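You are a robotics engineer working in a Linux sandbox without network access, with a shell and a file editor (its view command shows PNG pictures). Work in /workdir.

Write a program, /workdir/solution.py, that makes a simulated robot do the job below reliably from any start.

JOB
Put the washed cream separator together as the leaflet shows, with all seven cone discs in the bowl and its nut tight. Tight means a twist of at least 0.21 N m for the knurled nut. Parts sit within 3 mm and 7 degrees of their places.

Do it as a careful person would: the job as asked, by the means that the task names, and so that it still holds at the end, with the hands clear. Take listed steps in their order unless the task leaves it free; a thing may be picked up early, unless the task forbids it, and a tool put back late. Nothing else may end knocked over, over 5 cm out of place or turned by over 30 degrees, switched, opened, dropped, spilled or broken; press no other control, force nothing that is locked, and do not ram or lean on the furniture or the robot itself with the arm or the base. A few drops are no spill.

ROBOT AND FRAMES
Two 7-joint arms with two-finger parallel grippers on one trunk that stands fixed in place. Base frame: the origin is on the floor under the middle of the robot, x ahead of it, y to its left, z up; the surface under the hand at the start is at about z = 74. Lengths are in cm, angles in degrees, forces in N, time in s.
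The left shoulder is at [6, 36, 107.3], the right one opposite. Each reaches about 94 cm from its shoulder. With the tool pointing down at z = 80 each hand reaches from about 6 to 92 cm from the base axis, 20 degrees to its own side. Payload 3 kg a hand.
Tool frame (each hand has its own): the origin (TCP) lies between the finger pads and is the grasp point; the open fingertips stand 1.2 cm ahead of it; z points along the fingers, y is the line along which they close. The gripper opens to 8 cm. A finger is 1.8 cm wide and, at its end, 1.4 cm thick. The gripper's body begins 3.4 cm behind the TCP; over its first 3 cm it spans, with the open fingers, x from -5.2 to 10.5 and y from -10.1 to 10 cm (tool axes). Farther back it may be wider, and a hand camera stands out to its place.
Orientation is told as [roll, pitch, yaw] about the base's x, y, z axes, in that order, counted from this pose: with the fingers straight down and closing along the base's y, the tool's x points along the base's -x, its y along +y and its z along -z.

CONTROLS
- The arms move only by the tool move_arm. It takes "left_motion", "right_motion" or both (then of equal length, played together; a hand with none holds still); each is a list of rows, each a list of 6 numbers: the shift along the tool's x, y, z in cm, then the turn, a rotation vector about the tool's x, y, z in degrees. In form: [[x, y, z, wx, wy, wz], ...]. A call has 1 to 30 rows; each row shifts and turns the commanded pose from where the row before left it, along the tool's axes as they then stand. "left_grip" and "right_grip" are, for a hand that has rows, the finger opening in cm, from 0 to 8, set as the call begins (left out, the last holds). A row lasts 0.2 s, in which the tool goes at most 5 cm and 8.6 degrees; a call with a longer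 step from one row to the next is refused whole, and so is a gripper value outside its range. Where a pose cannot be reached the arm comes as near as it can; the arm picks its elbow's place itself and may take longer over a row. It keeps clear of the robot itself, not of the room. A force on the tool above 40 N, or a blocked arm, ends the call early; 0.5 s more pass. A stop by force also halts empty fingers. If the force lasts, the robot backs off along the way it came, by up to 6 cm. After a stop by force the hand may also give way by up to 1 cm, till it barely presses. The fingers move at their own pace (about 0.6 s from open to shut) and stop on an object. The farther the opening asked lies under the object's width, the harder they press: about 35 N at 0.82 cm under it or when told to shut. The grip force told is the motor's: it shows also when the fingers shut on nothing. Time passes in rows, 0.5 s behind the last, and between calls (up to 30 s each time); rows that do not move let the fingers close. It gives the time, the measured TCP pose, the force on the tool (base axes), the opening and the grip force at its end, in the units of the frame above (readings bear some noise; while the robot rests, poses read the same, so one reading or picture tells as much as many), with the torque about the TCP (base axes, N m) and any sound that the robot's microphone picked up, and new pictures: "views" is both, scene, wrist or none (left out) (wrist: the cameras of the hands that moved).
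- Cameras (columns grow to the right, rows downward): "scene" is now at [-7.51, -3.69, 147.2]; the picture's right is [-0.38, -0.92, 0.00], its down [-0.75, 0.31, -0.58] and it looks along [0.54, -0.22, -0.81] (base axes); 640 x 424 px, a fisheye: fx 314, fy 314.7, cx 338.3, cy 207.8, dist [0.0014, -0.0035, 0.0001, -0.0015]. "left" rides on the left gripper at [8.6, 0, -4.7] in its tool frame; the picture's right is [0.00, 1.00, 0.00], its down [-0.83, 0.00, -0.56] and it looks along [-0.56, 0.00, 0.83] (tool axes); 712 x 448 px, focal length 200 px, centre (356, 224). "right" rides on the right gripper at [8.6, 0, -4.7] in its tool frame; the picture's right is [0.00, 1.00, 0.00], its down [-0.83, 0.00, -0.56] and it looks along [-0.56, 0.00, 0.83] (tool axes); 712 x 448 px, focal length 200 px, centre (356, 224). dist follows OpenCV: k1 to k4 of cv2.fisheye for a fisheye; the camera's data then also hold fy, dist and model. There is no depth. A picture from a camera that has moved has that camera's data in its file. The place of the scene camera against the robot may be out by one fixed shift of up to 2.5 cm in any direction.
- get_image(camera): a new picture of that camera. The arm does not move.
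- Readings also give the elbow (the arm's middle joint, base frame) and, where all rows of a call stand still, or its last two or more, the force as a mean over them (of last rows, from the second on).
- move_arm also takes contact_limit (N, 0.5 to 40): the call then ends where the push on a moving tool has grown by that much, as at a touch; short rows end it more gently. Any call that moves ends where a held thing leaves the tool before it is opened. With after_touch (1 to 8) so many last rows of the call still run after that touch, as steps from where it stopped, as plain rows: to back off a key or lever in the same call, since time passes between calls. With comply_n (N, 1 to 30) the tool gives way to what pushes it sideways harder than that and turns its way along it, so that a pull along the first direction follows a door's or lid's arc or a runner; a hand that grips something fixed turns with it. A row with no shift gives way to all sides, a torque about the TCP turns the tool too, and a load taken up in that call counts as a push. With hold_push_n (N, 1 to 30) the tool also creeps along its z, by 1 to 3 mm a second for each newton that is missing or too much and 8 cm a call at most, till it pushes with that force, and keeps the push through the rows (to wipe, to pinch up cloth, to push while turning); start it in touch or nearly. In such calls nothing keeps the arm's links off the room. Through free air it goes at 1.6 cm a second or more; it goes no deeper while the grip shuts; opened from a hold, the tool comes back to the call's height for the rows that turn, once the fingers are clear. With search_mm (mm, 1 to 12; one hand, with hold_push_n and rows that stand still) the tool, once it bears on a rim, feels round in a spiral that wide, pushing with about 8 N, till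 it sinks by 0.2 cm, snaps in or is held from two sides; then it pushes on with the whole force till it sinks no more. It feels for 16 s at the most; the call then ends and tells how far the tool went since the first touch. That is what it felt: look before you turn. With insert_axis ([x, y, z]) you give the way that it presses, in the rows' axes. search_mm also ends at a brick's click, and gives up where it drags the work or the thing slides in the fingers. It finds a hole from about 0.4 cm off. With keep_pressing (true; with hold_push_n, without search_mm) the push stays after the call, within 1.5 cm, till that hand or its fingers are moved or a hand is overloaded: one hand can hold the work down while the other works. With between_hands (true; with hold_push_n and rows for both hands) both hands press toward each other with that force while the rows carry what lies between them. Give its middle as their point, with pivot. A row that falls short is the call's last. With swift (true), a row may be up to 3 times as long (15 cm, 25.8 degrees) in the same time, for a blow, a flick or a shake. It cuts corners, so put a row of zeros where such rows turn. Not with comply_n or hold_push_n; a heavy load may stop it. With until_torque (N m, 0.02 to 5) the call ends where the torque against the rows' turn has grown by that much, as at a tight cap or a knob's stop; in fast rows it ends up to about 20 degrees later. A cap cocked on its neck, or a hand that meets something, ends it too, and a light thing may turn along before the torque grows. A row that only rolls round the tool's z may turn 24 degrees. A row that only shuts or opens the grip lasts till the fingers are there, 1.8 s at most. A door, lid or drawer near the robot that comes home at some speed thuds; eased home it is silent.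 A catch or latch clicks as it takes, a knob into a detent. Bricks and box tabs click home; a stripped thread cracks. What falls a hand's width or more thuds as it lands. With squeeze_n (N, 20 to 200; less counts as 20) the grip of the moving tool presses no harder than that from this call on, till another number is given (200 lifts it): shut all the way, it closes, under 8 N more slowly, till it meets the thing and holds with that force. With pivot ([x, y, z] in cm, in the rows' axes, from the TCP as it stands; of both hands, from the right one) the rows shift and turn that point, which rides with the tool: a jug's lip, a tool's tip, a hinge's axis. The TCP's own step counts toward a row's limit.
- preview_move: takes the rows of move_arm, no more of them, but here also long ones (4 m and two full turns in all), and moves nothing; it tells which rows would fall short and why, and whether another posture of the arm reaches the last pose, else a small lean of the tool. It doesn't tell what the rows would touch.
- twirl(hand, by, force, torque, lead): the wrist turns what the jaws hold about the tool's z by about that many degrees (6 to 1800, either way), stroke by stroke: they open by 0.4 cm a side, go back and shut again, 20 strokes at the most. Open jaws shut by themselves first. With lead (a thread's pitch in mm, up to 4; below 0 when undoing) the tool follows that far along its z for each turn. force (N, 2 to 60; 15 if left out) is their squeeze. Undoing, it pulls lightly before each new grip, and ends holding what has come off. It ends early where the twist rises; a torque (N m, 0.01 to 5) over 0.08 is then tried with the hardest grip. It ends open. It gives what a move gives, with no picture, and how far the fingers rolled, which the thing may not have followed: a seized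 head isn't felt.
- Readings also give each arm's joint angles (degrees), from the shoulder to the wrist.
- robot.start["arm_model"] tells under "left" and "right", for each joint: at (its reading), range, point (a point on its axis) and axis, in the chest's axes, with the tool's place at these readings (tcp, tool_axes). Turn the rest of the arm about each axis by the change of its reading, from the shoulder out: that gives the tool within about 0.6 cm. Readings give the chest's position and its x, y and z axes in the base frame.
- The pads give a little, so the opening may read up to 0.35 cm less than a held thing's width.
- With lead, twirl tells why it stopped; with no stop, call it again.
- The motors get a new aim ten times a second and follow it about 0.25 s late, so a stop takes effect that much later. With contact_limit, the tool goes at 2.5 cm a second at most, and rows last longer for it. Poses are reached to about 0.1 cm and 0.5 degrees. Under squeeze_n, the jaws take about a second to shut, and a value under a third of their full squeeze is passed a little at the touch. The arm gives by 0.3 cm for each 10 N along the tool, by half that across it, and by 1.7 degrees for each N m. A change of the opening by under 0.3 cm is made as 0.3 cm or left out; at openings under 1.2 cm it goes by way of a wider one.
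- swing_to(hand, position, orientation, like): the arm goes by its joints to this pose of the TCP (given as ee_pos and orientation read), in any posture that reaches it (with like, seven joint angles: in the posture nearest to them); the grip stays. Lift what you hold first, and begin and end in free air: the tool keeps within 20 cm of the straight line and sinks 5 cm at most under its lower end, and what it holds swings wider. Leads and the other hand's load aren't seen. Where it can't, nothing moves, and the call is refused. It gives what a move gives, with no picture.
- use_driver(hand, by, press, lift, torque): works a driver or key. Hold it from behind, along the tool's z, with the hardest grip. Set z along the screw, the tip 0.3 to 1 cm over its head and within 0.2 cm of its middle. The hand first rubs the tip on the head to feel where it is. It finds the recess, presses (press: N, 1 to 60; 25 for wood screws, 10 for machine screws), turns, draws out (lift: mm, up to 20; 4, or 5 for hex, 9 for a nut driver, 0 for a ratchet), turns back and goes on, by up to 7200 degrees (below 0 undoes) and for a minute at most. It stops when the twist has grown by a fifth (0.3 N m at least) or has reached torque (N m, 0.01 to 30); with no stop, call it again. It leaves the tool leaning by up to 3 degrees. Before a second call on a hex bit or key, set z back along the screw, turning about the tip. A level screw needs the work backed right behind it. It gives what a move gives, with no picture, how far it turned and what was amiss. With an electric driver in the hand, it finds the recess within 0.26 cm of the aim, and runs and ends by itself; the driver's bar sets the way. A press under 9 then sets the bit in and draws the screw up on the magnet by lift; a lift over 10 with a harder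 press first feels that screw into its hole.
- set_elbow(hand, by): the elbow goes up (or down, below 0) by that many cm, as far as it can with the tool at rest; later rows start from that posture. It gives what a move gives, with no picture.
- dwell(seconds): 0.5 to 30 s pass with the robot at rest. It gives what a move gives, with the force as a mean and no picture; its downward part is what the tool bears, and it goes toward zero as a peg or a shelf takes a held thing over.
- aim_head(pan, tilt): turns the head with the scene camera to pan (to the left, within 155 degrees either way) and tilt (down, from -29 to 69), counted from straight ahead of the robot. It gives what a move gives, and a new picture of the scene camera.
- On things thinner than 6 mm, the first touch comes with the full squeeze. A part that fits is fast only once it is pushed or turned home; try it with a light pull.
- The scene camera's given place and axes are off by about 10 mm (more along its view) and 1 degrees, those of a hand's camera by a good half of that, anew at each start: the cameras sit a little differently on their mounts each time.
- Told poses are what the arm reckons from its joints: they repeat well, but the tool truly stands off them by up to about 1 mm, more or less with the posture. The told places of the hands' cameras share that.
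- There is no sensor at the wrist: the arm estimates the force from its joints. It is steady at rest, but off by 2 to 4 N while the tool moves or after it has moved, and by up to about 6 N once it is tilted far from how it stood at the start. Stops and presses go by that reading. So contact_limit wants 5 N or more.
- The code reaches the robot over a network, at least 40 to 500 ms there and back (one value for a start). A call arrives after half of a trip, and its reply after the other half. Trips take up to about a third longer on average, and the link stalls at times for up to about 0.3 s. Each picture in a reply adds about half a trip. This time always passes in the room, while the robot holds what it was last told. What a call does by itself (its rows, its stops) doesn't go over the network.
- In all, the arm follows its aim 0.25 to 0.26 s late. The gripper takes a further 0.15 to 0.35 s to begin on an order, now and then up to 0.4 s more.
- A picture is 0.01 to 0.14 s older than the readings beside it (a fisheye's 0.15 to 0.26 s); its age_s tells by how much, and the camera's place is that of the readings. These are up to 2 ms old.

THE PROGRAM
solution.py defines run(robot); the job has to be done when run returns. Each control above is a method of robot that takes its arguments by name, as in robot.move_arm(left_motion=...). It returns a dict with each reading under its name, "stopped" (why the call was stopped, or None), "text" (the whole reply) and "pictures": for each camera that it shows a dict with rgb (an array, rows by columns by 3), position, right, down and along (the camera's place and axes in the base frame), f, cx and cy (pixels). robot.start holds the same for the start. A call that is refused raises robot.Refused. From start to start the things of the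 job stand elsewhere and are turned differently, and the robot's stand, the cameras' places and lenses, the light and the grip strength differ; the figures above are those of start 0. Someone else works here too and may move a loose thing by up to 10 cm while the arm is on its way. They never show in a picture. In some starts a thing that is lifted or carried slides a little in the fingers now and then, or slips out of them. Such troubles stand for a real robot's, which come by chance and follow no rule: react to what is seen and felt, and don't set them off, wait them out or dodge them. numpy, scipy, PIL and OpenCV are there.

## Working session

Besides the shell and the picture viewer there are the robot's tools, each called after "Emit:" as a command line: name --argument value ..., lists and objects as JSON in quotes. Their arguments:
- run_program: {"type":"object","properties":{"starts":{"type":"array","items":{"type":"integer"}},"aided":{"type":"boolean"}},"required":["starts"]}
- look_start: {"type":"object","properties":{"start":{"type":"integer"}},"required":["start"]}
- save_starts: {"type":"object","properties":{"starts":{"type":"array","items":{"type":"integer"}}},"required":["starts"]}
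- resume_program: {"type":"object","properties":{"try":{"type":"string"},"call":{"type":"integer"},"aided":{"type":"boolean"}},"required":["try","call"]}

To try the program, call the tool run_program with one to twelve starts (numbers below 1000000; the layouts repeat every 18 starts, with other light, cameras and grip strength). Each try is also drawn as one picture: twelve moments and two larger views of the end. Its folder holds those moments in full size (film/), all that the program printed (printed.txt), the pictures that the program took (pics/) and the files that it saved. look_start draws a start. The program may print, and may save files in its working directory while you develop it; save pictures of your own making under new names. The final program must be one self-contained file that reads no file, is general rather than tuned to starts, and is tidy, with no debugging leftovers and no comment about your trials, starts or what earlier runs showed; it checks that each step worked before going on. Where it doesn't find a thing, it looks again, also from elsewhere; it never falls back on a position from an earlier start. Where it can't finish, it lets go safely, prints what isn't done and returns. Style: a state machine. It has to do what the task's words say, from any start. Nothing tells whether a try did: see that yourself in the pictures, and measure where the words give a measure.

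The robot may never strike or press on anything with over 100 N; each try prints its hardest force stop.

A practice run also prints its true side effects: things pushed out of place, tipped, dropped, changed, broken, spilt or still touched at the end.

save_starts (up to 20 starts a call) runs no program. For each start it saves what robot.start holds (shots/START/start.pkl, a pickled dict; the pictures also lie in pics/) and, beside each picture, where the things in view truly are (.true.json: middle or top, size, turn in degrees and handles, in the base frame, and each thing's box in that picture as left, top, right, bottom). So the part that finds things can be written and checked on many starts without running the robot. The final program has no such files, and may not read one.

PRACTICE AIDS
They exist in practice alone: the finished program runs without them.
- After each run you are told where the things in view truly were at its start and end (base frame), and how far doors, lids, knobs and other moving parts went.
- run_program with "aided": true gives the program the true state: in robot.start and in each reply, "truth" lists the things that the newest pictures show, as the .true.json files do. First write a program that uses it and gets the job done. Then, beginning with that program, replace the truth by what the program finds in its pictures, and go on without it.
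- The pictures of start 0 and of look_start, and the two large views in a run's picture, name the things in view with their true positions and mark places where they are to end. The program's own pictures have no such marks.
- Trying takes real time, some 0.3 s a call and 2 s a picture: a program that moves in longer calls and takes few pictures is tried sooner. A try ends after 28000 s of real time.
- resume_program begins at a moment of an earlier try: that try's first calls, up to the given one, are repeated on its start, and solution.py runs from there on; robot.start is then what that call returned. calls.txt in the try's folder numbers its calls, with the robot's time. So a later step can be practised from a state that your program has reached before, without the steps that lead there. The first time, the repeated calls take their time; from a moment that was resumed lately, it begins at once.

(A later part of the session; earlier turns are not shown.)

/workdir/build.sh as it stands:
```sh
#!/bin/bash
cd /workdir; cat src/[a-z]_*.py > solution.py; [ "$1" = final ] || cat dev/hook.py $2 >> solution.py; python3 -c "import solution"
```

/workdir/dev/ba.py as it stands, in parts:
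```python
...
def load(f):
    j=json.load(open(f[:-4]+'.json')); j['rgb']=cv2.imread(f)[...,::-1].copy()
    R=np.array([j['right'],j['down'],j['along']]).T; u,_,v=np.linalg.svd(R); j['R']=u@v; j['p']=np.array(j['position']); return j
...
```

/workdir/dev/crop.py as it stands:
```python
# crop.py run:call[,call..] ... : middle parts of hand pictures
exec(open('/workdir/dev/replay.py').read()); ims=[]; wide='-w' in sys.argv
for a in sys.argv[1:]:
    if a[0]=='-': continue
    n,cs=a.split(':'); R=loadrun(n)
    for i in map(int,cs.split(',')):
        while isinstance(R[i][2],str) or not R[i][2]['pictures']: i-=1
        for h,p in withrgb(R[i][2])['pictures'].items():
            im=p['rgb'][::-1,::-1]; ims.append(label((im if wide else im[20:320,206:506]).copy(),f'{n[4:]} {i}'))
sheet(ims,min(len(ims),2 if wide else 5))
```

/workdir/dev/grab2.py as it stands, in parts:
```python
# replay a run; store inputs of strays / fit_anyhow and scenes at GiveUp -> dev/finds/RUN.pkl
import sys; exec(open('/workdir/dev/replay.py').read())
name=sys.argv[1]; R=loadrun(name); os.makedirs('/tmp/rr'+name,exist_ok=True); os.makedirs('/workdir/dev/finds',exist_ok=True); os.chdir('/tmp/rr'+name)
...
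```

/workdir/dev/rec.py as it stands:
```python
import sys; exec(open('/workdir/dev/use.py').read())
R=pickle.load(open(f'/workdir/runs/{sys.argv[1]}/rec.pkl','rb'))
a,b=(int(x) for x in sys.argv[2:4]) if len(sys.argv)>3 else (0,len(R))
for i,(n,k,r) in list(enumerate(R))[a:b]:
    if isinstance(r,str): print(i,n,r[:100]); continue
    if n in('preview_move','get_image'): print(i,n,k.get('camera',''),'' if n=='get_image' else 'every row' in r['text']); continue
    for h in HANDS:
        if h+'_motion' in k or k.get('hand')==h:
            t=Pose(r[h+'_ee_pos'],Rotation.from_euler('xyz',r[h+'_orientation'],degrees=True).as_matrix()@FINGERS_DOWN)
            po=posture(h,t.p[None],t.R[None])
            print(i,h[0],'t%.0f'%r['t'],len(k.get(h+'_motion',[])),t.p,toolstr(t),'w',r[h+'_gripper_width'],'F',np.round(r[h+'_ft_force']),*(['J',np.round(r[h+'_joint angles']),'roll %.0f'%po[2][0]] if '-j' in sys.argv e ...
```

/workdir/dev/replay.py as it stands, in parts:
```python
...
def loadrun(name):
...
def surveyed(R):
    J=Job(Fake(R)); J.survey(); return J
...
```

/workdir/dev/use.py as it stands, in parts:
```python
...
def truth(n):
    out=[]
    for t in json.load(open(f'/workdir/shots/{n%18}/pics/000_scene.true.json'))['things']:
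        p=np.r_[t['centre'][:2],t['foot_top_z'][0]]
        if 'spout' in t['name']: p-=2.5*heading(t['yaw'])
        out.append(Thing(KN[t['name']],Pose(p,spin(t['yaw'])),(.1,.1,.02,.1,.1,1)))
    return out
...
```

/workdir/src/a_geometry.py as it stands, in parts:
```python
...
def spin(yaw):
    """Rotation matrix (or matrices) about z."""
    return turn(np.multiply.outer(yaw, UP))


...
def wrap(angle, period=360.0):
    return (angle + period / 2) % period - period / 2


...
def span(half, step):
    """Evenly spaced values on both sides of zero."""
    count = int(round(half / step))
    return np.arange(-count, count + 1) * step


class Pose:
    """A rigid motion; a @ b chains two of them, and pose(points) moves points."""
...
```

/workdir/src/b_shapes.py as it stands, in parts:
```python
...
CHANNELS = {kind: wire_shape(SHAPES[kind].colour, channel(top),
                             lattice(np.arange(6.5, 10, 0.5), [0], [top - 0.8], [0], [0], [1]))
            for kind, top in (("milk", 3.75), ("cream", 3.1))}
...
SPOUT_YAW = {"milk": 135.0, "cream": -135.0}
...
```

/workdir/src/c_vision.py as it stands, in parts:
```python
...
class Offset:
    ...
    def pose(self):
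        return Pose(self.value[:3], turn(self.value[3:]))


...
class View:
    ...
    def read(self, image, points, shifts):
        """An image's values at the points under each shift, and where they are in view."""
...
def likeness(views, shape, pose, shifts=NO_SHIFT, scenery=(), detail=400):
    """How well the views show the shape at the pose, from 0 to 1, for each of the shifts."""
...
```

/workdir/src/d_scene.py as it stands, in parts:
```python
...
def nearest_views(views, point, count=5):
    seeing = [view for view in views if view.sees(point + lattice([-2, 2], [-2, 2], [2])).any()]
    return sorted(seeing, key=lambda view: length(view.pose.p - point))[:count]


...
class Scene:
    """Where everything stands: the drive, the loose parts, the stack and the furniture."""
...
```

View /workdir/runs/023_start52/film.png

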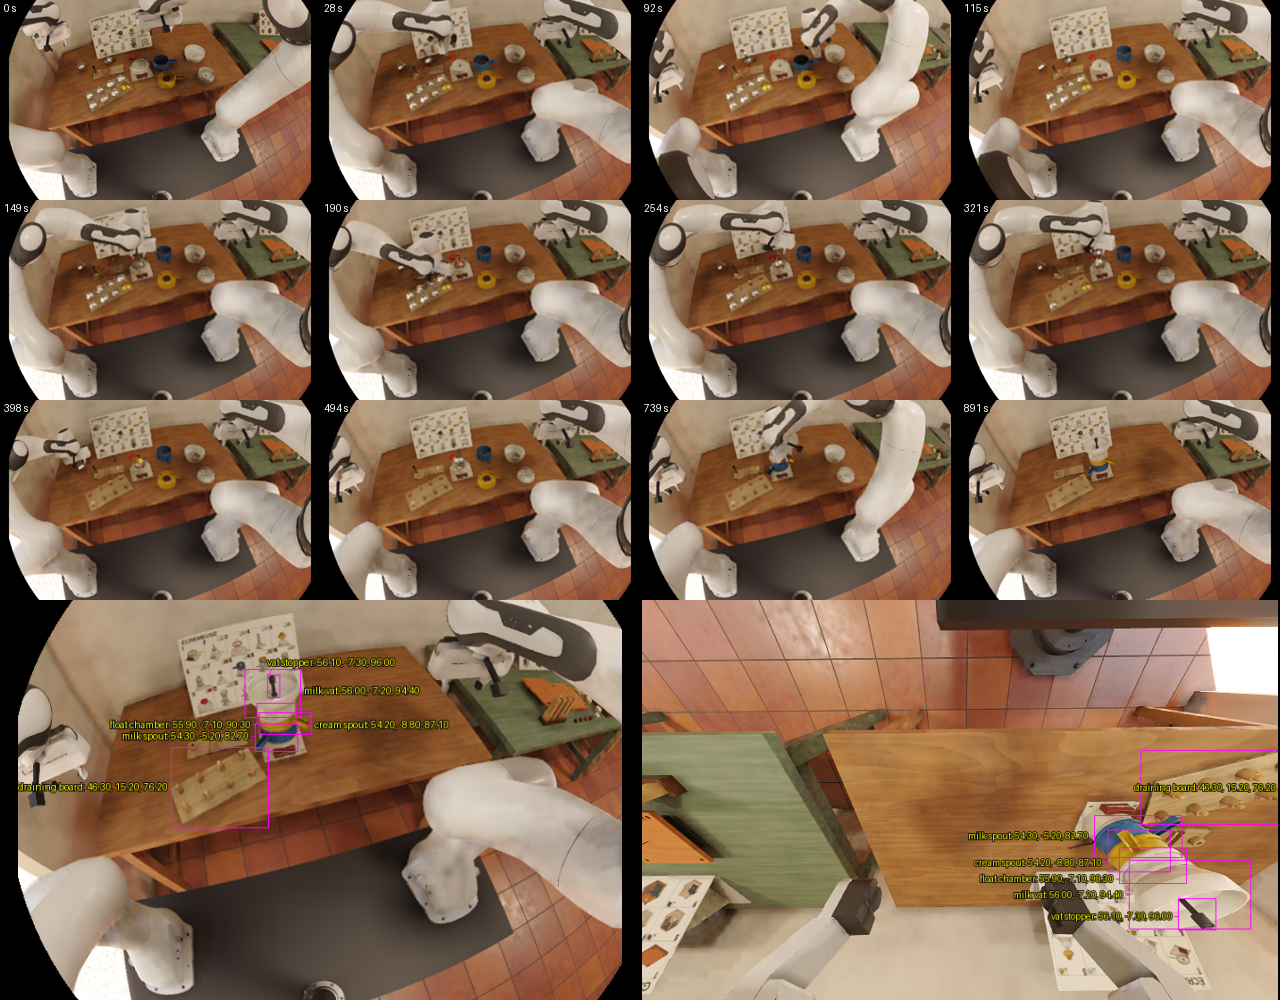

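```bash
cd /workdir && python3 dev/rec.py 023_start52 346 358; for s in 53 64 57 48; do n=$(python3 - <<EOF
import pickle
R=pickle.load(open('/workdir/runs/023_start$s/rec.pkl','rb'))
print([i for i,(n,k,r) in enumerate(R) if k.get('contact_limit')==31][-1])
EOF
); echo == $s; python3 dev/rec.py 023_start$s $((n-2)) $((n+4)); done; cat dev/replay.py; sed -n 1,60p dev/use.py
```

```text
346 l t860 22 [ 55.78  -6.88 106.12] -38/0 w 1.68 F [ 1.  2. -1.]  
347 get_image left 
348 l t862 1 [ 55.79  -7.09 106.12] -37/1 w 1.68 F [ 1.  2. -1.]  
349 l t865 9 [ 55.72  -7.03 101.94] -37/0 w 1.68 F [-1.  2.  1.] {'contact_limit': 7.0} 
350 get_image left 
351 l t867 2 [ 55.84  -7.08 101.1 ] -37/0 w 1.68 F [ 0.  0. -0.] {'contact_limit': 7.0} 
352 l t870 16 [ 55.89  -7.1  100.36] -37/0 w 1.68 F [ 1. -0.  1.] {'contact_limit': 6} , as far along as the tool got
353 l t875 25 [55.93 -7.23 99.18] -37/1 w 1.68 F [-1.  3. 24.] {'contact_limit': 31} 
354 get_image left 
355 l t878 1 [56.02 -7.25 99.15] -37/1 w 3.18 F [1. 0. 1.] {'left_grip': 3.2} 
356 l t880 4 [ 55.86  -7.12 103.89] -37/1 w 3.18 F [ 0. -0. -1.] {'left_grip': 3.2} 
357 get_image left 
== 53
323 l t750 2 [ 55.84  -7.02 101.09] -38/0 w 1.66 F [1. 2. 2.] {'contact_limit': 7.0} 
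324 l t752 16 [ 55.85  -7.05 100.34] -38/0 w 1.66 F [1. 1. 2.] {'contact_limit': 6} , as far along as the tool got
325 l t758 25 [55.98 -7.07 99.13] -38/0 w 1.66 F [-2.  1. 26.] {'contact_limit': 31} 
326 get_image left 
327 l t760 1 [56.01 -7.08 99.13] -38/0 w 3.26 F [1. 0. 1.] {'left_grip': 3.2} 
328 l t762 4 [ 55.85  -7.08 103.85] -38/0 w 3.26 F [ 1. -1. -2.] {'left_grip': 3.2} 
== 64
568 l t1282 2 [ 50.93  -7.11 101.08] -45/0 w 1.65 F [ 2. -1.  2.] {'contact_limit': 7.0} 
569 l t1284 16 [ 50.98  -7.15 100.35] -45/0 w 1.65 F [ 3. -1.  1.] {'contact_limit': 6} , as far along as the tool got
570 l t1290 25 [51.07 -7.28 99.14] -45/0 w 1.65 F [-0.  5. 28.] {'contact_limit': 31} 
571 get_image left 
572 l t1292 1 [51.11 -7.32 99.14] -45/0 w 3.15 F [2. 0. 2.] {'left_grip': 3.2} 
573 l t1294 4 [ 51.08  -7.13 103.92] -45/0 w 3.15 F [ 2. -1.  1.] {'left_grip': 3.2} 
== 57
342 l t832 2 [ 50.98  -2.1  101.03] -38/1 w 1.67 F [1. 2. 1.] {'contact_limit': 7.0} 
343 l t836 16 [51.08 -2.06 99.8 ] -38/1 w 1.67 F [1. 1. 1.] {'contact_limit': 6} , as far along as the tool got
344 l t841 25 [51.07 -2.16 98.67] -38/0 w 1.71 F [-1.  5. 29.] {'contact_limit': 31} 
345 get_image left 
346 l t844 1 [51.12 -2.19 98.66] -38/0 w 3.2 F [ 1.  1. -0.] {'left_grip': 3.2} 
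347 l t846 4 [ 51.    -2.06 103.31] -37/1 w 3.2 F [ 0.  1. -1.] {'left_grip': 3.2} 
== 48
334 l t757 2 [ 61.12 -17.05 101.09] -45/7 w 1.66 F [ 0. -2. -1.] {'contact_limit': 7.0} 
335 l t760 16 [ 61.1  -17.02 100.38] -45/7 w 1.66 F [ 0. -2. -1.] {'contact_limit': 6} , as far along as the tool got
336 l t766 25 [ 61.17 -17.08  99.17] -45/8 w 1.66 F [ 0. -1. 18.] {'contact_limit': 31} 
337 get_image left 
338 l t768 1 [ 61.18 -17.05  99.16] -45/8 w 3.17 F [ 2. -2. -0.] {'left_grip': 3.2} 
339 l t769 4 [ 61.17 -17.13 103.8 ] -45/7 w 3.17 F [ 0. -3. -2.] {'left_grip': 3.2} 
# helpers to work on a recorded run
exec(open('/workdir/dev/use.py').read())
def loadrun(name):
    d=f'/workdir/runs/{name}'; R=pickle.load(open(d+'/rec.pkl','rb'))
    for h in HANDS+('scene',):
        fs=[(f,json.load(open(f[:-4]+'.json'))) for f in sorted(glob.glob(d+f'/pics/*_{h}.png'),key=lambda f:int(os.path.basename(f).split('_')[0]))]; i=0
        for n,k,r in R:
            if not isinstance(r,str) and h in r['pictures']:
                p=r['pictures'][h]
                for j in range(i,len(fs)):
                    if 'position' not in fs[j][1] or length(np.array(fs[j][1]['position'])-p['position'])<.03: p['file']=fs[j][0]; i=j+1; break
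    return R
def withrgb(r):
    r=dict(r); r['pictures']={h:dict(p,rgb=cv2.imread(p['file'])[...,::-1].copy()) for h,p in r['pictures'].items() if 'file' in p}; return r
def reading(R,i):
    while isinstance(R[i][2],str) or 'left_ee_pos' not in R[i][2]: i-=1
    return R[i][2]
def toolat(R,i,h):
    r=reading(R,i); return Pose(r[h+'_ee_pos'],Rotation.from_euler('xyz',r[h+'_orientation'],degrees=True).as_matrix()@FINGERS_DOWN)
def viewat(R,i,h,m):
    p=withrgb(R[i][2])['pictures'][h]; v=View(p,m,reading(R,i)[h+'_gripper_width']); v.raw=p['rgb']; v.i=i; v.truth=R[i][2].get('truth'); return v
def viewsof(R,h,m,a=0,b=10**6):
    return [viewat(R,i,h,m) for i in range(a,min(b,len(R))) if not isinstance(R[i][2],str) and h in R[i][2]['pictures']]
class End(Exception): pass
class Fake:
    class Refused(Exception): pass
    def __init__(s,R): s.R=R; s.i=0; s.start=withrgb(R[0][2])
    def __getattr__(s,name):
        def f(**k):
            s.i+=1
            if s.i>=len(s.R) or s.R[s.i][0]!=name: raise End((s.i,name))
            if isinstance(s.R[s.i][2],str): raise s.Refused(s.R[s.i][2])
            return withrgb(s.R[s.i][2])
        return f
def surveyed(R):
    J=Job(Fake(R)); J.survey(); return J
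def err(t,tr):
    E=[t.pose([2.5*(t.kind in SPOUT_YAW),0,t.shape.height/2])-x['centre'] for x in tr or [] if KN.get(x['name'])==t.kind]
    return min(E,key=length) if E else None
import glob,json,pickle,sys,time,os
exec(''.join(open(f).read() for f in sorted(glob.glob('/workdir/src/[a-z]_*.py'))))
np.set_printoptions(precision=2,suppress=True,linewidth=200)
def loadpic(f):
    j=json.load(open(f[:-4]+'.json')); j['rgb']=cv2.imread(f)[...,::-1].copy(); return j
def loadview(f,m,w=8):
    p=loadpic(f); v=View(p,m,w); v.raw=p['rgb']; v.name=f; return v
KN={'bowl base':'base','rubber ring':'ring','cone disc':'disc','necked disc':'neck','bowl hood':'hood','milk spout':'milk','cream spout':'cream','float chamber':'chamber','float':'float','milk vat':'vat','vat stopper':'stopper','knurled nut':'nut','bowl nut':'nut'}
def truth(n):
    out=[]
    for t in json.load(open(f'/workdir/shots/{n%18}/pics/000_scene.true.json'))['things']:
        p=np.r_[t['centre'][:2],t['foot_top_z'][0]]
        if 'spout' in t['name']: p-=2.5*heading(t['yaw'])
        out.append(Thing(KN[t['name']],Pose(p,spin(t['yaw'])),(.1,.1,.02,.1,.1,1)))
    return out
def overlay(v,things,centre,rad,size=360,rot=True):
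    u=v.project(np.array(centre)); h=rad*v.focal/v.pose.local(np.array(centre))[2]; s=size/(2*h)
    A=np.array([[-s,0,size/2+s*u[0]],[0,-s,size/2+s*u[1]]]); raw=getattr(v,'raw',None)
    raw=(v.rgb.clip(0,255).astype(np.uint8) if raw is None else raw)
    im=cv2.warpAffine(raw,A,(size,size),flags=cv2.INTER_CUBIC)
    for t in things:
        P,_=v.edges(t.shape,t.pose); P=P[v.sees(P,[o for o in things if o is not t])]
        for q in v.project(P)@A[:,:2].T+A[:,2]:
            if 0<=q[0]<size-1 and 0<=q[1]<size-1: im[int(q[1]):int(q[1])+2,int(q[0]):int(q[0])+2]=(0,255,0)
    return im
def full(v,things=(),s=1):
    raw=getattr(v,'raw',None); im=(v.rgb.clip(0,255).astype(np.uint8) if raw is None else raw).copy()
    im[cv2.morphologyEx(v.free,cv2.MORPH_GRADIENT,np.ones((2,2),np.uint8))>0]=(0,255,255)
    im=cv2.resize(im,None,fx=s,fy=s,interpolation=cv2.INTER_CUBIC if s>=1 else cv2.INTER_AREA)
    for t in things:
        P,_=v.edges(t.shape,t.pose); P=P[v.sees(P,[o for o in things if o is not t])]
        for q in (v.project(P)+.5)*s: im[int(q[1]),int(q[0])]=(0,255,0)
    return im[::-1,::-1].copy()
def label(im,t):
    im=np.ascontiguousarray(im); cv2.putText(im,str(t),(3,13),0,.45,(0,0,0),3); cv2.putText(im,str(t),(3,13),0,.45,(255,255,255),1); return im
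def sheet(ims,c,f='/workdir/pics/m.png'):
    ims=list(ims)
    while len(ims)%c: ims.append(0*ims[0])
    cv2.imwrite(f,np.vstack([np.hstack(ims[i:i+c]) for i in range(0,len(ims),c)])[...,::-1])
def section(v,xy,rmax,z0,z1,res=.02,s=None):
    d=unit(np.r_[np.array(xy)-v.pose.p[:2],0]); s=np.array([d[1],-d[0],0]) if s is None else s
    r=np.arange(-rmax,rmax,res); z=np.arange(z1,z0,-res)
    P=np.r_[xy,0]+r[None,:,None]*s+z[:,None,None]*UP
    im=cv2.remap(v.raw,v.project(P).astype(np.float32),None,cv2.INTER_CUBIC)
    for a in range(-int(rmax),int(rmax)+1):
        for b in range(1,int(z1-z0)+1): cv2.circle(im,(int((a+rmax)/res),int((z1-z0-b)/res)),1,(0,255,0),-1)
    return im
def M1(h):
    m=Offset([.8]*6); m.value=np.array({'right':[.564,-.345,-.823,.062,-.297,.453],'left':[-.015,-.384,.156,.411,.064,-.016]}[h]); return m
def survey(n):
    M=pickle.load(open('/workdir/dev/mounts.pkl','rb')); V=[]
    for h in HANDS:
        m=Offset([.8]*6); m.value=M[n,h]; V+=[loadview(f,m) for f in sorted(glob.glob(f'/workdir/runs/01[34]_start{n}/pics/*{h}.png'))]
    return V
def ortho(V,z=74,res=.3):
    xs=np.arange(125,15,-res); ys=np.arange(90,-95,-res); P=lattice(xs,ys,[z]); best=np.zeros(len(P)); im=np.zeros((len(P),3),np.uint8)
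    for v in V:
        w=v.sees(P)/length(P-v.pose.p); k=w>best; best[k]=w[k]; im[k]=sample(v.rgb,v.project(P[k]))
    im=im.reshape(len(xs),len(ys),3)
    for x in range(20,125,20):
```

```bash
cd /workdir && sed -n 1,14p runs/023_start47/log.txt | cut -c1-170; python3 dev/rec.py 023_start47 1 6 | cut -c1-100; OMP_NUM_THREADS=1 python3 dev/crop.py 023_start47:3,4,33,276 -w
```

```text
survey drive [66.06  2.95 73.99] 0.01 [ 0.25  0.43 -0.27  0.37 -0.02  0.15] [-0.48 -0.01  0.29  0.12  0.23 -0.58]
STEP 0 milk try 1 #32 t 59 real 210 right wall [83.28 -7.49 74.04] 139/8 -30/8 cost 8.80 ASIDE [ 52.06 -11.06  73.96]
  #33 refit milk score 0.41 d [ 0.09 -0.03 -0.  ] rot [-0.  -0.  -0.3] 
  #38 refit_held milk score 0.46 d [ 0.05  0.15 -0.01] rot [0.4 0.  0.4] 
  #40 move_arm [54.48 -6.9  79.57] w 0.17 stopped in row 10 (right hand): TOUCH 
  foot 0.05 xy [0.   0.07]
STEP 0 base try 2 #45 t 121 real 255 left across [74.61 10.76 74.14] -22/5 -30/0 cost 0.27 
  #48 refit base score 0.58 d [-0.02  0.04 -0.05] rot [-0.2  0.2  0. ] 
  #53 refit_held base score 0.54 d [-0.04 -0.06 -0.  ] rot [-0.   0.1  0. ] 
  #55 move_arm [66.02  2.98 88.71] w 1.60 stopped in row 7 (left hand): TOUCH 
  #76 move_arm [66.05  2.94 87.44] w 1.60 stopped in row 7 (left hand): TOUCH 
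  foot 0.02 xy [ 0.02 -0.07]
  #79 refit_seated base score 0.48 d [ 0.   -0.03  0.  ] rot [0.4 0.1 0. ] 
STEP 1 ring try 1 #81 t 185 real 348 left inside [74.76 23.76 75.92] 52/0 -30/0 cost 0.64 
1 l t2 5 [ 50.48  28.04 100.65] -0/20 w 8.01 F [-0.  0.  0.] {'views': 'wrist'} 
1 r t2 5 [ 50.43 -22.05 100.59] -0/20 w 8.01 F [ 1. -2. -2.] {'views': 'wrist'} 
2 l t5 8 [ 50.44   3.97 100.54] -0/20 w 8.01 F [-0.  1. -1.] {'views': 'wrist'} 
2 r t5 8 [ 50.41 -45.98 100.63] -0/20 w 8.01 F [ 0. -0. -0.] {'views': 'wrist'} 
3 l t8 7 [ 70.34   4.09 102.84] -0/3 w 8.01 F [-1.  0. -2.] {'views': 'wrist'} 
3 r t8 7 [ 70.3  -45.89 102.76] 0/3 w 8.01 F [-0. -2. -0.] {'views': 'wrist'} 
4 l t11 7 [ 70.14  28.   102.85] 0/3 w 8.01 F [ 3.  0. -1.] {'views': 'wrist'} 
4 r t11 7 [ 70.39 -21.97 102.73] 0/3 w 8.01 F [ 2. -2. -0.] {'views': 'wrist'} 
5 r t17 14 [ 31.89 -45.93 107.93] 0/0 w 8.01 F [ 1. -2.  0.]  
```

View /workdir/pics/m.png

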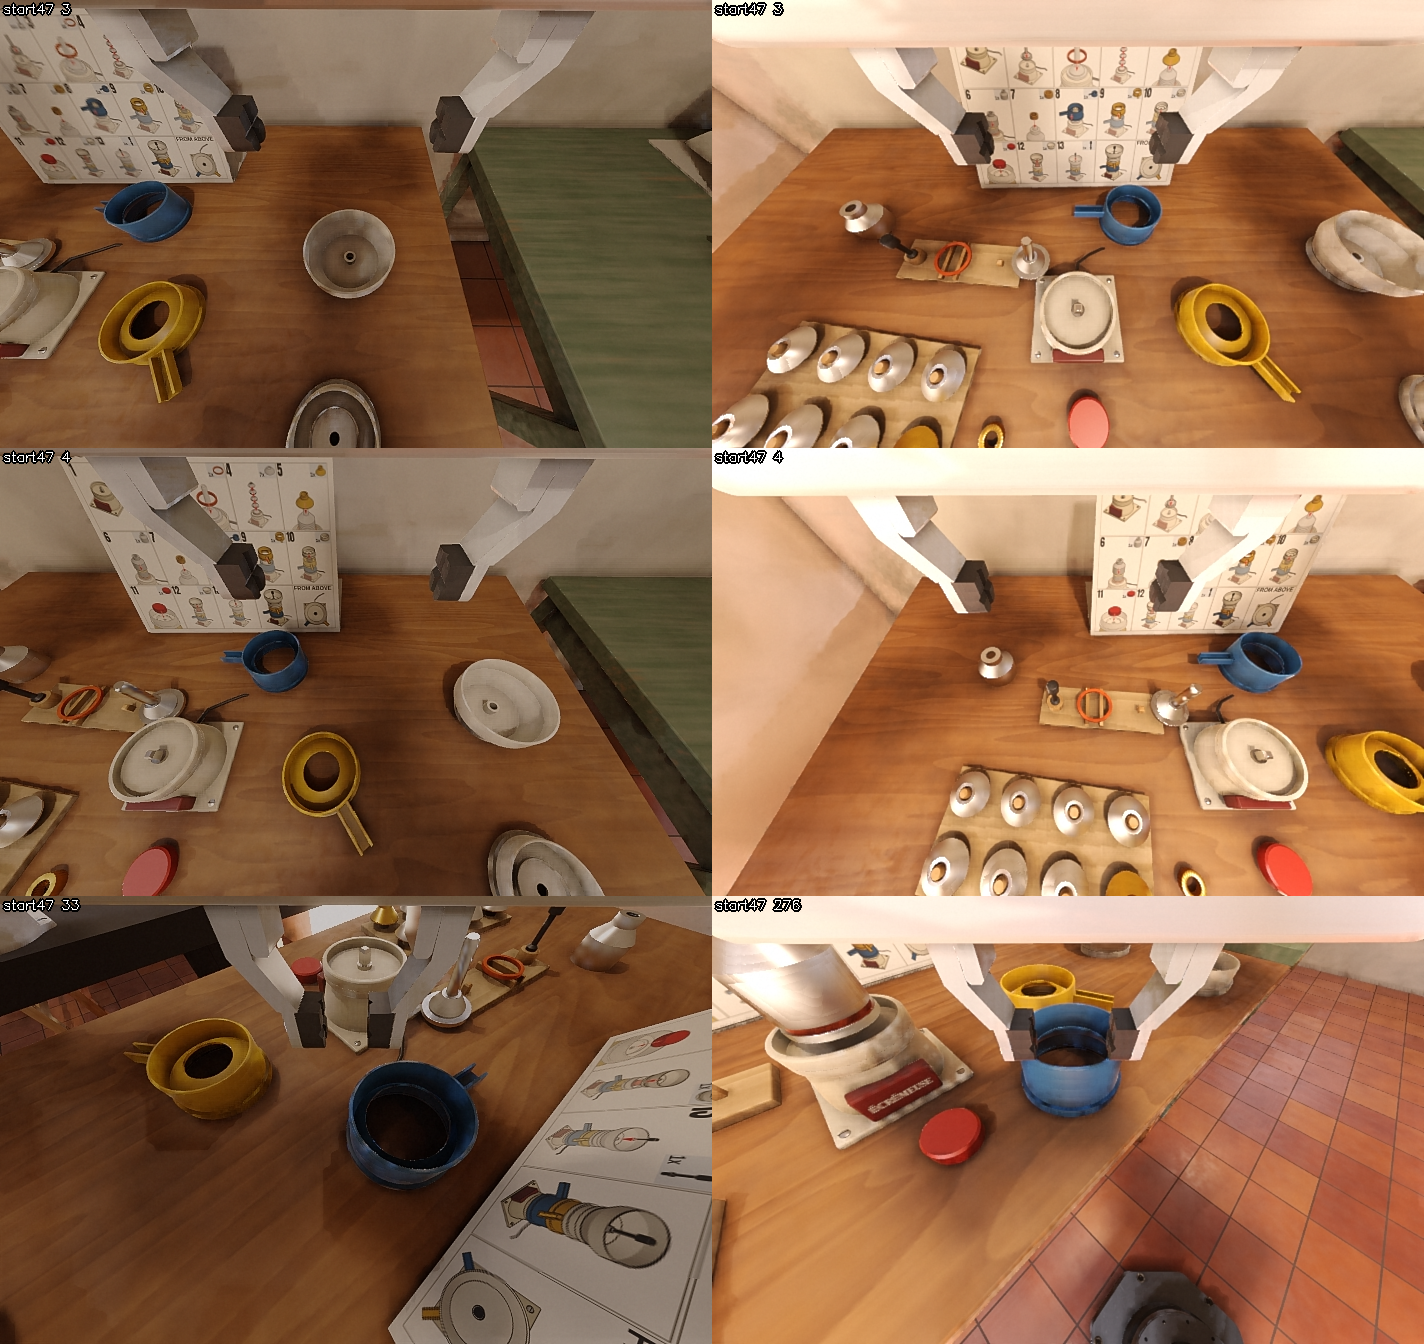

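```bash
cd /workdir && ls dev runs | tr '\n' ' '; python3 dev/rec.py 023_start49 214 228 | cut -c1-200; python3 - <<'EOF'
import pickle
R=pickle.load(open('/workdir/runs/023_start49/rec.pkl','rb'))
print(R[219][2]['text'][:900])
EOF
sed -n 215,226p runs/023_start49/calls.txt | cut -c1-120
```

```text
dev: ba.py cal_truth.py crop.py drops.py ed.py finds fit0.py fits grab.py grab2.py hook.py lib0.py mont.py mounts.pkl odd.py old rec.py replay.py rerun.py s1.pkl scene0.pkl scene1.pkl scene10.pkl scene11.pkl scene12.pkl scene13.pkl scene14.pkl scene15.pkl scene16.pkl scene17.pkl scene2.pkl scene3.pkl scene4.pkl scene5.pkl scene6.pkl scene7.pkl scene8.pkl scene9.pkl t1.py t2.py t3.py t4.py t_plan.py t_scene.py t_search.py tour.py tour_bowl.py tw.py use.py vis0.py x_drop.py x_stop.py  runs: 013_start17 013_start18 013_start21 013_start22 013_start24 013_start26 013_start27 013_start29 013_start30 013_start31 013_start32 013_start34 014_start19 014_start20 014_start23 014_start25 014_start28 014_start33 018_start1 018_start10 018_start11 018_start12 018_start13 018_start2 018_start3 018_start4 018_start5 018_start6 018_start8 018_start9 019_start10 019_start12 019_start14 019_start16 019_start2 019_start3 019_start4 019_start5 019_start6 019_start9 020_start13 020_start14 020_start15 020_start9 021_start36 021_start38 021_start40 021_start41 021_start42 021_start43 021_start44 021_start45 021_start46 022_start0 022_start1 022_start10 022_start12 022_start15 022_start17 023_start47 023_start48 023_start49 023_start50 023_start51 023_start52 023_start53 023_start57 023_start64 214 r t378 5 [ 50.85 -16.97  89.83] 23/0 w 4.25 F [-0.  0. -1.] {'contact_limit': 7.0} 
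215 r t441 0 [ 50.96 -17.02  89.42] 72/1 w 4.22 F [-1.  0. -1.] {'hand': 'right', 'by': 850, 'force': 35, 'torque': 0.315, 'lead': 1.5} 
216 r t442 1 [ 50.85 -17.    89.9 ] 72/0 w 4.22 F [-1. -0. -2.] {'contact_limit': 7.0} 
217 r t495 0 [ 50.96 -17.01  89.53] -59/0 w 4.2 F [ 1.  0. -1.] {'hand': 'right', 'by': 850, 'force': 35, 'torque': 0.315, 'lead': 1.5} 
218 r t496 1 [ 50.88 -16.95  89.83] -59/0 w 4.2 F [ 0.  0. -2.] {'contact_limit': 7.0} 
219 r t546 0 [ 50.93 -17.    89.64] -7/0 w 4.2 F [ 0. -0. -1.] {'hand': 'right', 'by': 850, 'force': 35, 'torque': 0.315, 'lead': 1.5} t rose to the torque asked for
220 r t547 2 [ 50.88 -16.97  91.63] -7/0 w 4.2 F [-1.  0. -1.]  
221 r t548 4 [ 50.89 -17.03  91.51] 23/0 w 4.2 F [-0. -0. -0.]  
222 r t550 5 [ 50.93 -16.94  89.46] 22/0 w 4.2 F [ 0.  0. -0.] {'contact_limit': 7.0} 
223 r t552 1 [ 50.92 -16.94  89.45] 23/0 w 2.65 F [ 0. -0. -1.] {'squeeze_n': 200, 'right_grip': 0.0} 
224 r t560 30 [ 50.91 -16.99  89.44] -13/0 w 2.65 F [ 0. -0. -0.] {'until_torque': 0.63} 
225 r t562 1 [ 50.91 -16.99  89.44] -13/0 w 4.25 F [ 0.  0. -1.] {'right_grip': 4.2} 
226 r t563 4 [ 50.91 -16.99  95.49] -13/0 w 4.25 F [ 0. -0. -1.]  
227 get_image right 
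t: 546.0
left_ee_pos: [31.93, 31.96, 108.13]
left_orientation: [0.0, 0.2, 0.0]
left_ft_force: [0.1, -0.1, 0.1]
left_mean force: [-0.03, -0.02, -0.18]
left_wrist_torque: [0.02, -0.03, 0.23]
left_gripper_width: 4.2
left_gripper_force: 0.1
left_joint angles: [-9.7, -58.2, 15.8, 162.1, 13.8, 75.7, -4.7]
left_elbow: [-16.0, 30.0, 130.72]
right_ee_pos: [50.93, -17.0, 89.64]
right_orientation: [0.0, 0.1, -7.4]
right_ft_force: [0.1, -0.2, -1.0]
right_mean force: [0.02, -0.26, -1.08]
right_wrist_torque: [0.16, -0.04, 0.1]
right_gripper_width: 4.2
right_gripper_force: 0.0
right_joint angles: [14.4, 6.7, 8.4, 139.7, -1.6, 33.7, 31.4]
right_elbow: [17.09, -31.9, 137.69]
chest position: [0.02, 0.0, 107.29]
chest axes: [[1.0, 0.0, 0.0], [0.0, 1.0, 0.0], [0.0, 0.0, 1.0]]
head pan, tilt: [-25.2, 40.7]
fingers rolled: 513.0
strokes: 5
stopped: the twist at the wrist rose to the torque asked for
215 440.8 s twirl
216 441.6 s move_arm
217 495.2 s twirl
218 496.0 s move_arm
219 546.0 s twirl
220 547.0 s move_arm
221 548.4 s move_arm
222 550.0 s move_arm
223 551.7 s move_arm
224 560.3 s move_arm
225 561.5 s move_arm
226 562.8 s move_arm
```

```bash
cd /workdir && cat > dev/x_nut.py <<'EOF'
def run(robot):
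    h='right'
    def tr():
        t=robot.get_image(camera=h).get('truth',[])
        return [(x['name'][-4:],x.get('yaw'),x['centre'][2]) for x in t if x['name'] in('knurled nut','bowl base','bowl hood')]
    def mv(rows,**k):
        r=robot.move_arm(right_motion=rows,**k); return r
    def show(tag,r): print(tag,'yaw',r[h+'_orientation'][2],'Tz',r[h+'_wrist_torque'][2],'w',r[h+'_gripper_width'],'gf',r[h+'_gripper_force'],(r['stopped'] or '')[-25:],tr())
    print(tr())
    for way,n in ((1,1),(1,1),(-1,1)):
        show('shut',mv([[0]*6],right_grip=0,squeeze_n=200))
        for i in range(4): show('turn%+d'%way,mv([[0,0,0,0,0,1.2*way]]*(3 if i<2 else 8)))
        show('open',mv([[0]*6],right_grip=4.2))
EOF
./build.sh dev dev/x_nut.py
```

```text
(no output)
```

Emit:
resume_program --try "023_start49" --call 222 --aided true

```text
start 49: the program ran to its end; ended at 582 s after 37 calls; force stops 0; side effects: none; picture: runs/024_start49/film.png
truly, at the start (base frame, cm): bowl base middle [69.0, -6.3, 78.6], turned -28.0 degrees; rubber ring middle [59.2, 6.0, 76.1], turned -91.0 degrees; cone disc middle [49.3, 19.4, 77.0], turned -89.0 degrees; cone disc middle [49.5, 12.2, 77.0], turned -89.0 degrees; cone disc middle [49.6, 5.0, 77.0], turned -89.0 degrees; cone disc middle [49.8, -2.2, 77.0], turned -89.0 degrees; cone disc middle [41.7, 19.2, 77.0], turned -89.0 degrees; cone disc middle [41.9, 12.0, 77.0], turned -89.0 degrees; cone disc middle [42.0, 4.8, 77.0], turned -89.0 degrees; necked disc middle [42.2, -2.4, 77.4], turned -89.0 degrees; bowl hood middle [68.2, 19.9, 77.0], turned -77.0 degrees; milk spout middle [58.4, -26.4, 76.8], turned 81.0 degrees; cream spout middle [39.1, -44.9, 76.2], turned -178.0 degrees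; float chamber middle [42.4, -59.7, 75.7], turned 118.0 degrees; float middle [41.3, -28.0, 74.8], turned -143.0 degrees; milk vat middle [61.6, -63.5, 77.1], turned -179.0 degrees
truly, at the end (base frame, cm): bowl base middle [51.0, -17.0, 84.6], turned 4.0 degrees; rubber ring middle [51.0, -16.9, 81.6], turned -123.0 degrees; cone disc middle [51.1, -17.0, 85.3], turned -141.0 degrees; cone disc middle [51.0, -17.0, 83.3], turned -118.0 degrees; cone disc middle [51.0, -17.0, 82.9], turned -125.0 degrees; cone disc middle [51.0, -17.0, 84.1], turned -103.0 degrees; cone disc middle [51.1, -17.0, 84.9], turned -123.0 degrees; cone disc middle [51.0, -17.0, 83.7], turned -116.0 degrees; cone disc middle [51.0, -17.0, 84.5], turned -118.0 degrees; necked disc middle [51.0, -16.9, 86.1], turned -117.0 degrees; bowl hood middle [50.9, -17.0, 84.9], turned -116.0 degrees; milk spout middle [62.9, -37.5, 76.8], turned -92.0 degrees; cream spout middle [39.1, -44.9, 76.2], turned -178.0 degrees; float chamber middle [42.4, -59.7, 75.7], turned 118.0 degrees; float middle [41.3, -28.0, 74.8], turned -143.0 degrees; milk vat middle [61.6, -63.5, 77.1], turned -179.0 degrees
[('base', -2.0, 84.6), ('hood', -120.0, 84.9)]
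shut yaw 22.5 Tz 0.13 w 2.65 gf 41.1  [('base', -2.0, 84.6), ('hood', -121.0, 84.9)]
turn+1 yaw 19.4 Tz 0.48 w 2.65 gf 41.3  [('base', -5.0, 84.6), ('hood', -123.0, 84.9)]
turn+1 yaw 16.1 Tz 0.53 w 2.65 gf 40.5  [('base', -5.0, 84.6), ('hood', -124.0, 84.9)]
turn+1 yaw 6.2 Tz 0.45 w 2.67 gf 41.2  [('base', -5.0, 84.6), ('hood', -125.0, 84.9)]
turn+1 yaw -3.4 Tz 0.32 w 2.7 gf 41.0  [('base', -5.0, 84.6), ('hood', -125.0, 84.9)]
open yaw -3.9 Tz 0.06 w 4.2 gf 0.0  [('base', -4.0, 84.6), ('hood', -125.0, 84.9)]
shut yaw -3.9 Tz 0.07 w 2.7 gf 41.1  [('base', -4.0, 84.6), ('hood', -125.0, 84.9)]
turn+1 yaw -7.3 Tz 0.25 w 2.67 gf 41.8  [('base', -4.0, 84.6), ('hood', -125.0, 84.9)]
turn+1 yaw -10.9 Tz 0.24 w 2.65 gf 40.2  [('base', -4.0, 84.6), ('hood', -125.0, 84.9)]
turn+1 yaw -20.1 Tz 0.44 w 2.6 gf 40.7  [('base', -5.0, 84.6), ('hood', -126.0, 84.9)]
turn+1 yaw -29.3 Tz 0.68 w 2.6 gf 40.9  [('base', -5.0, 84.6), ('hood', -127.0, 84.9)]
open yaw -30.4 Tz 0.11 w 4.2 gf 0.1  [('base', -4.0, 84.6), ('hood', -126.0, 84.9)]
shut yaw -30.4 Tz 0.1 w 2.62 gf 40.8  [('base', -4.0, 84.6), ('hood', -126.0, 84.9)]
turn-1 yaw -27.0 Tz 0.08 w 2.6 gf 39.8  [('base', -3.0, 84.6), ('hood', -125.0, 84.9)]
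turn-1 yaw -23.3 Tz 0.04 w 2.6 gf 39.3  [('base', 1.0, 84.6), ('hood', -121.0, 84.9)]
turn-1 yaw -14.4 Tz -0.47 w 2.6 gf 39.7  [('base', 5.0, 84.6), ('hood', -117.0, 84.9)]
turn-1 yaw -4.6 Tz -0.41 w 2.6 gf 40.2  [('base', 5.0, 84.6), ('hood', -116.0, 84.9)]
open yaw -4.0 Tz 0.01 w 4.2 gf 0.2  [('base', 4.0, 84.6), ('hood', -116.0, 84.9)]
```

```bash
cd /workdir && cp -r src dev/old/src023 && cat > /tmp/h.py <<'EOF'
import sys; exec(open('/workdir/dev/replay.py').read())
out={}
for n in sys.argv[1:]:
    R=loadrun(n); keep={}
    of=Scene.find_furniture
    def ff(s,v): keep['v']=v; return of(s,v)
    Scene.find_furniture=ff
    try: J=surveyed(R)
    except End as e: print(n,'no replay',e); continue
    finally: Scene.find_furniture=of
    T={t.kind:t for t in truth(int(n.split('start')[1]))}
    for t in J.scene.loose:
        if t.kind in SPOUT_YAW:
            V=nearest_views(keep['v'],t.pose.p,8); yaws=span(180,2); t0=time.time()
            s=np.array([likeness(V,CHANNELS[t.kind],t.pose@Pose(R=spin(y)),scenery=J.scene.things)[0] for y in yaws]); b=yaws[s.argmax()]
            print(n,t.kind,'old err %.1f new err %.1f best %.2f second %.2f  %.1fs'%(wrap(t.pose.yaw-T[t.kind].pose.yaw),wrap(t.pose.yaw+b-T[t.kind].pose.yaw),s.max(),s[abs(wrap(yaws-b))>20].max(),time.time()-t0),flush=True)
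EOF
export OMP_NUM_THREADS=1; (python3 /tmp/h.py 023_start47 023_start48 023_start49 023_start50 023_start51 021_start36 021_start38 021_start40 021_start41 > /tmp/h1.txt 2>&1 &  python3 /tmp/h.py 023_start52 023_start53 023_start57 023_start64 021_start42 021_start43 021_start44 021_start45 021_start46 > /tmp/h2.txt 2>&1; wait); cat /tmp/h1.txt /tmp/h2.txt
```

```text
023_start47 milk old err -141.5 new err 0.5 best 0.48 second 0.05  3.5s
023_start47 cream old err 0.3 new err 0.3 best 0.54 second 0.00  3.6s
023_start48 milk old err -0.7 new err -0.7 best 0.65 second 0.01  3.7s
023_start48 cream old err -0.6 new err -0.6 best 0.64 second 0.00  3.7s
023_start49 cream old err 0.4 new err 0.4 best 0.71 second 0.03  3.8s
023_start49 milk old err 0.3 new err 0.3 best 0.63 second 0.01  3.8s
023_start50 cream old err 0.3 new err 0.3 best 0.71 second 0.01  3.7s
023_start50 milk old err -0.0 new err -0.0 best 0.57 second 0.00  3.7s
023_start51 cream old err -0.7 new err -0.7 best 0.62 second 0.00  3.1s
023_start51 milk old err 0.1 new err 0.1 best 0.68 second 0.01  3.1s
021_start36 milk old err 0.8 new err 0.8 best 0.73 second 0.01  3.0s
021_start36 cream old err 0.1 new err 0.1 best 0.47 second 0.00  3.0s
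021_start38 cream old err 0.2 new err 0.2 best 0.66 second 0.01  3.1s
021_start38 milk old err 0.0 new err 0.0 best 0.68 second 0.02  3.2s
021_start40 cream old err -0.5 new err -0.5 best 0.69 second 0.00  3.0s
021_start40 milk old err 0.4 new err 0.4 best 0.61 second 0.02  3.1s
021_start41 milk old err 0.3 new err 0.3 best 0.64 second 0.01  3.3s
021_start41 cream old err 0.0 new err 0.0 best 0.67 second 0.02  3.3s
023_start52 cream old err 0.0 new err 0.0 best 0.70 second 0.00  3.6s
023_start52 milk old err 0.2 new err 0.2 best 0.62 second 0.00  3.8s
023_start53 milk old err -0.2 new err -0.2 best 0.70 second 0.03  3.8s
023_start53 cream old err -0.3 new err -0.3 best 0.69 second 0.00  3.7s
023_start57 cream old err 0.1 new err 0.1 best 0.56 second 0.00  3.8s
023_start57 milk old err -0.4 new err -0.4 best 0.65 second 0.02  3.6s
023_start64 milk old err 0.1 new err 0.1 best 0.56 second 0.01  3.7s
023_start64 cream old err -0.2 new err -0.2 best 0.62 second 0.01  3.6s
021_start42 cream old err -0.0 new err -0.0 best 0.78 second 0.00  3.2s
021_start42 milk old err -0.1 new err -0.1 best 0.71 second 0.01  3.2s
021_start43 milk old err 0.2 new err 0.2 best 0.70 second 0.00  3.1s
021_start43 cream old err -0.1 new err -0.1 best 0.64 second 0.00  2.9s
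021_start44 cream old err -0.5 new err -0.5 best 0.66 second 0.00  3.1s
021_start44 milk old err -0.2 new err -0.2 best 0.63 second 0.01  3.1s
021_start45 milk old err 0.5 new err 0.5 best 0.69 second 0.00  3.0s
021_start45 cream old err -0.3 new err -0.3 best 0.70 second 0.00  2.9s
021_start46 cream old err -0.2 new err -0.2 best 0.60 second 0.01  3.2s
021_start46 milk old err 0.3 new err 0.3 best 0.52 second 0.01  3.2s
```

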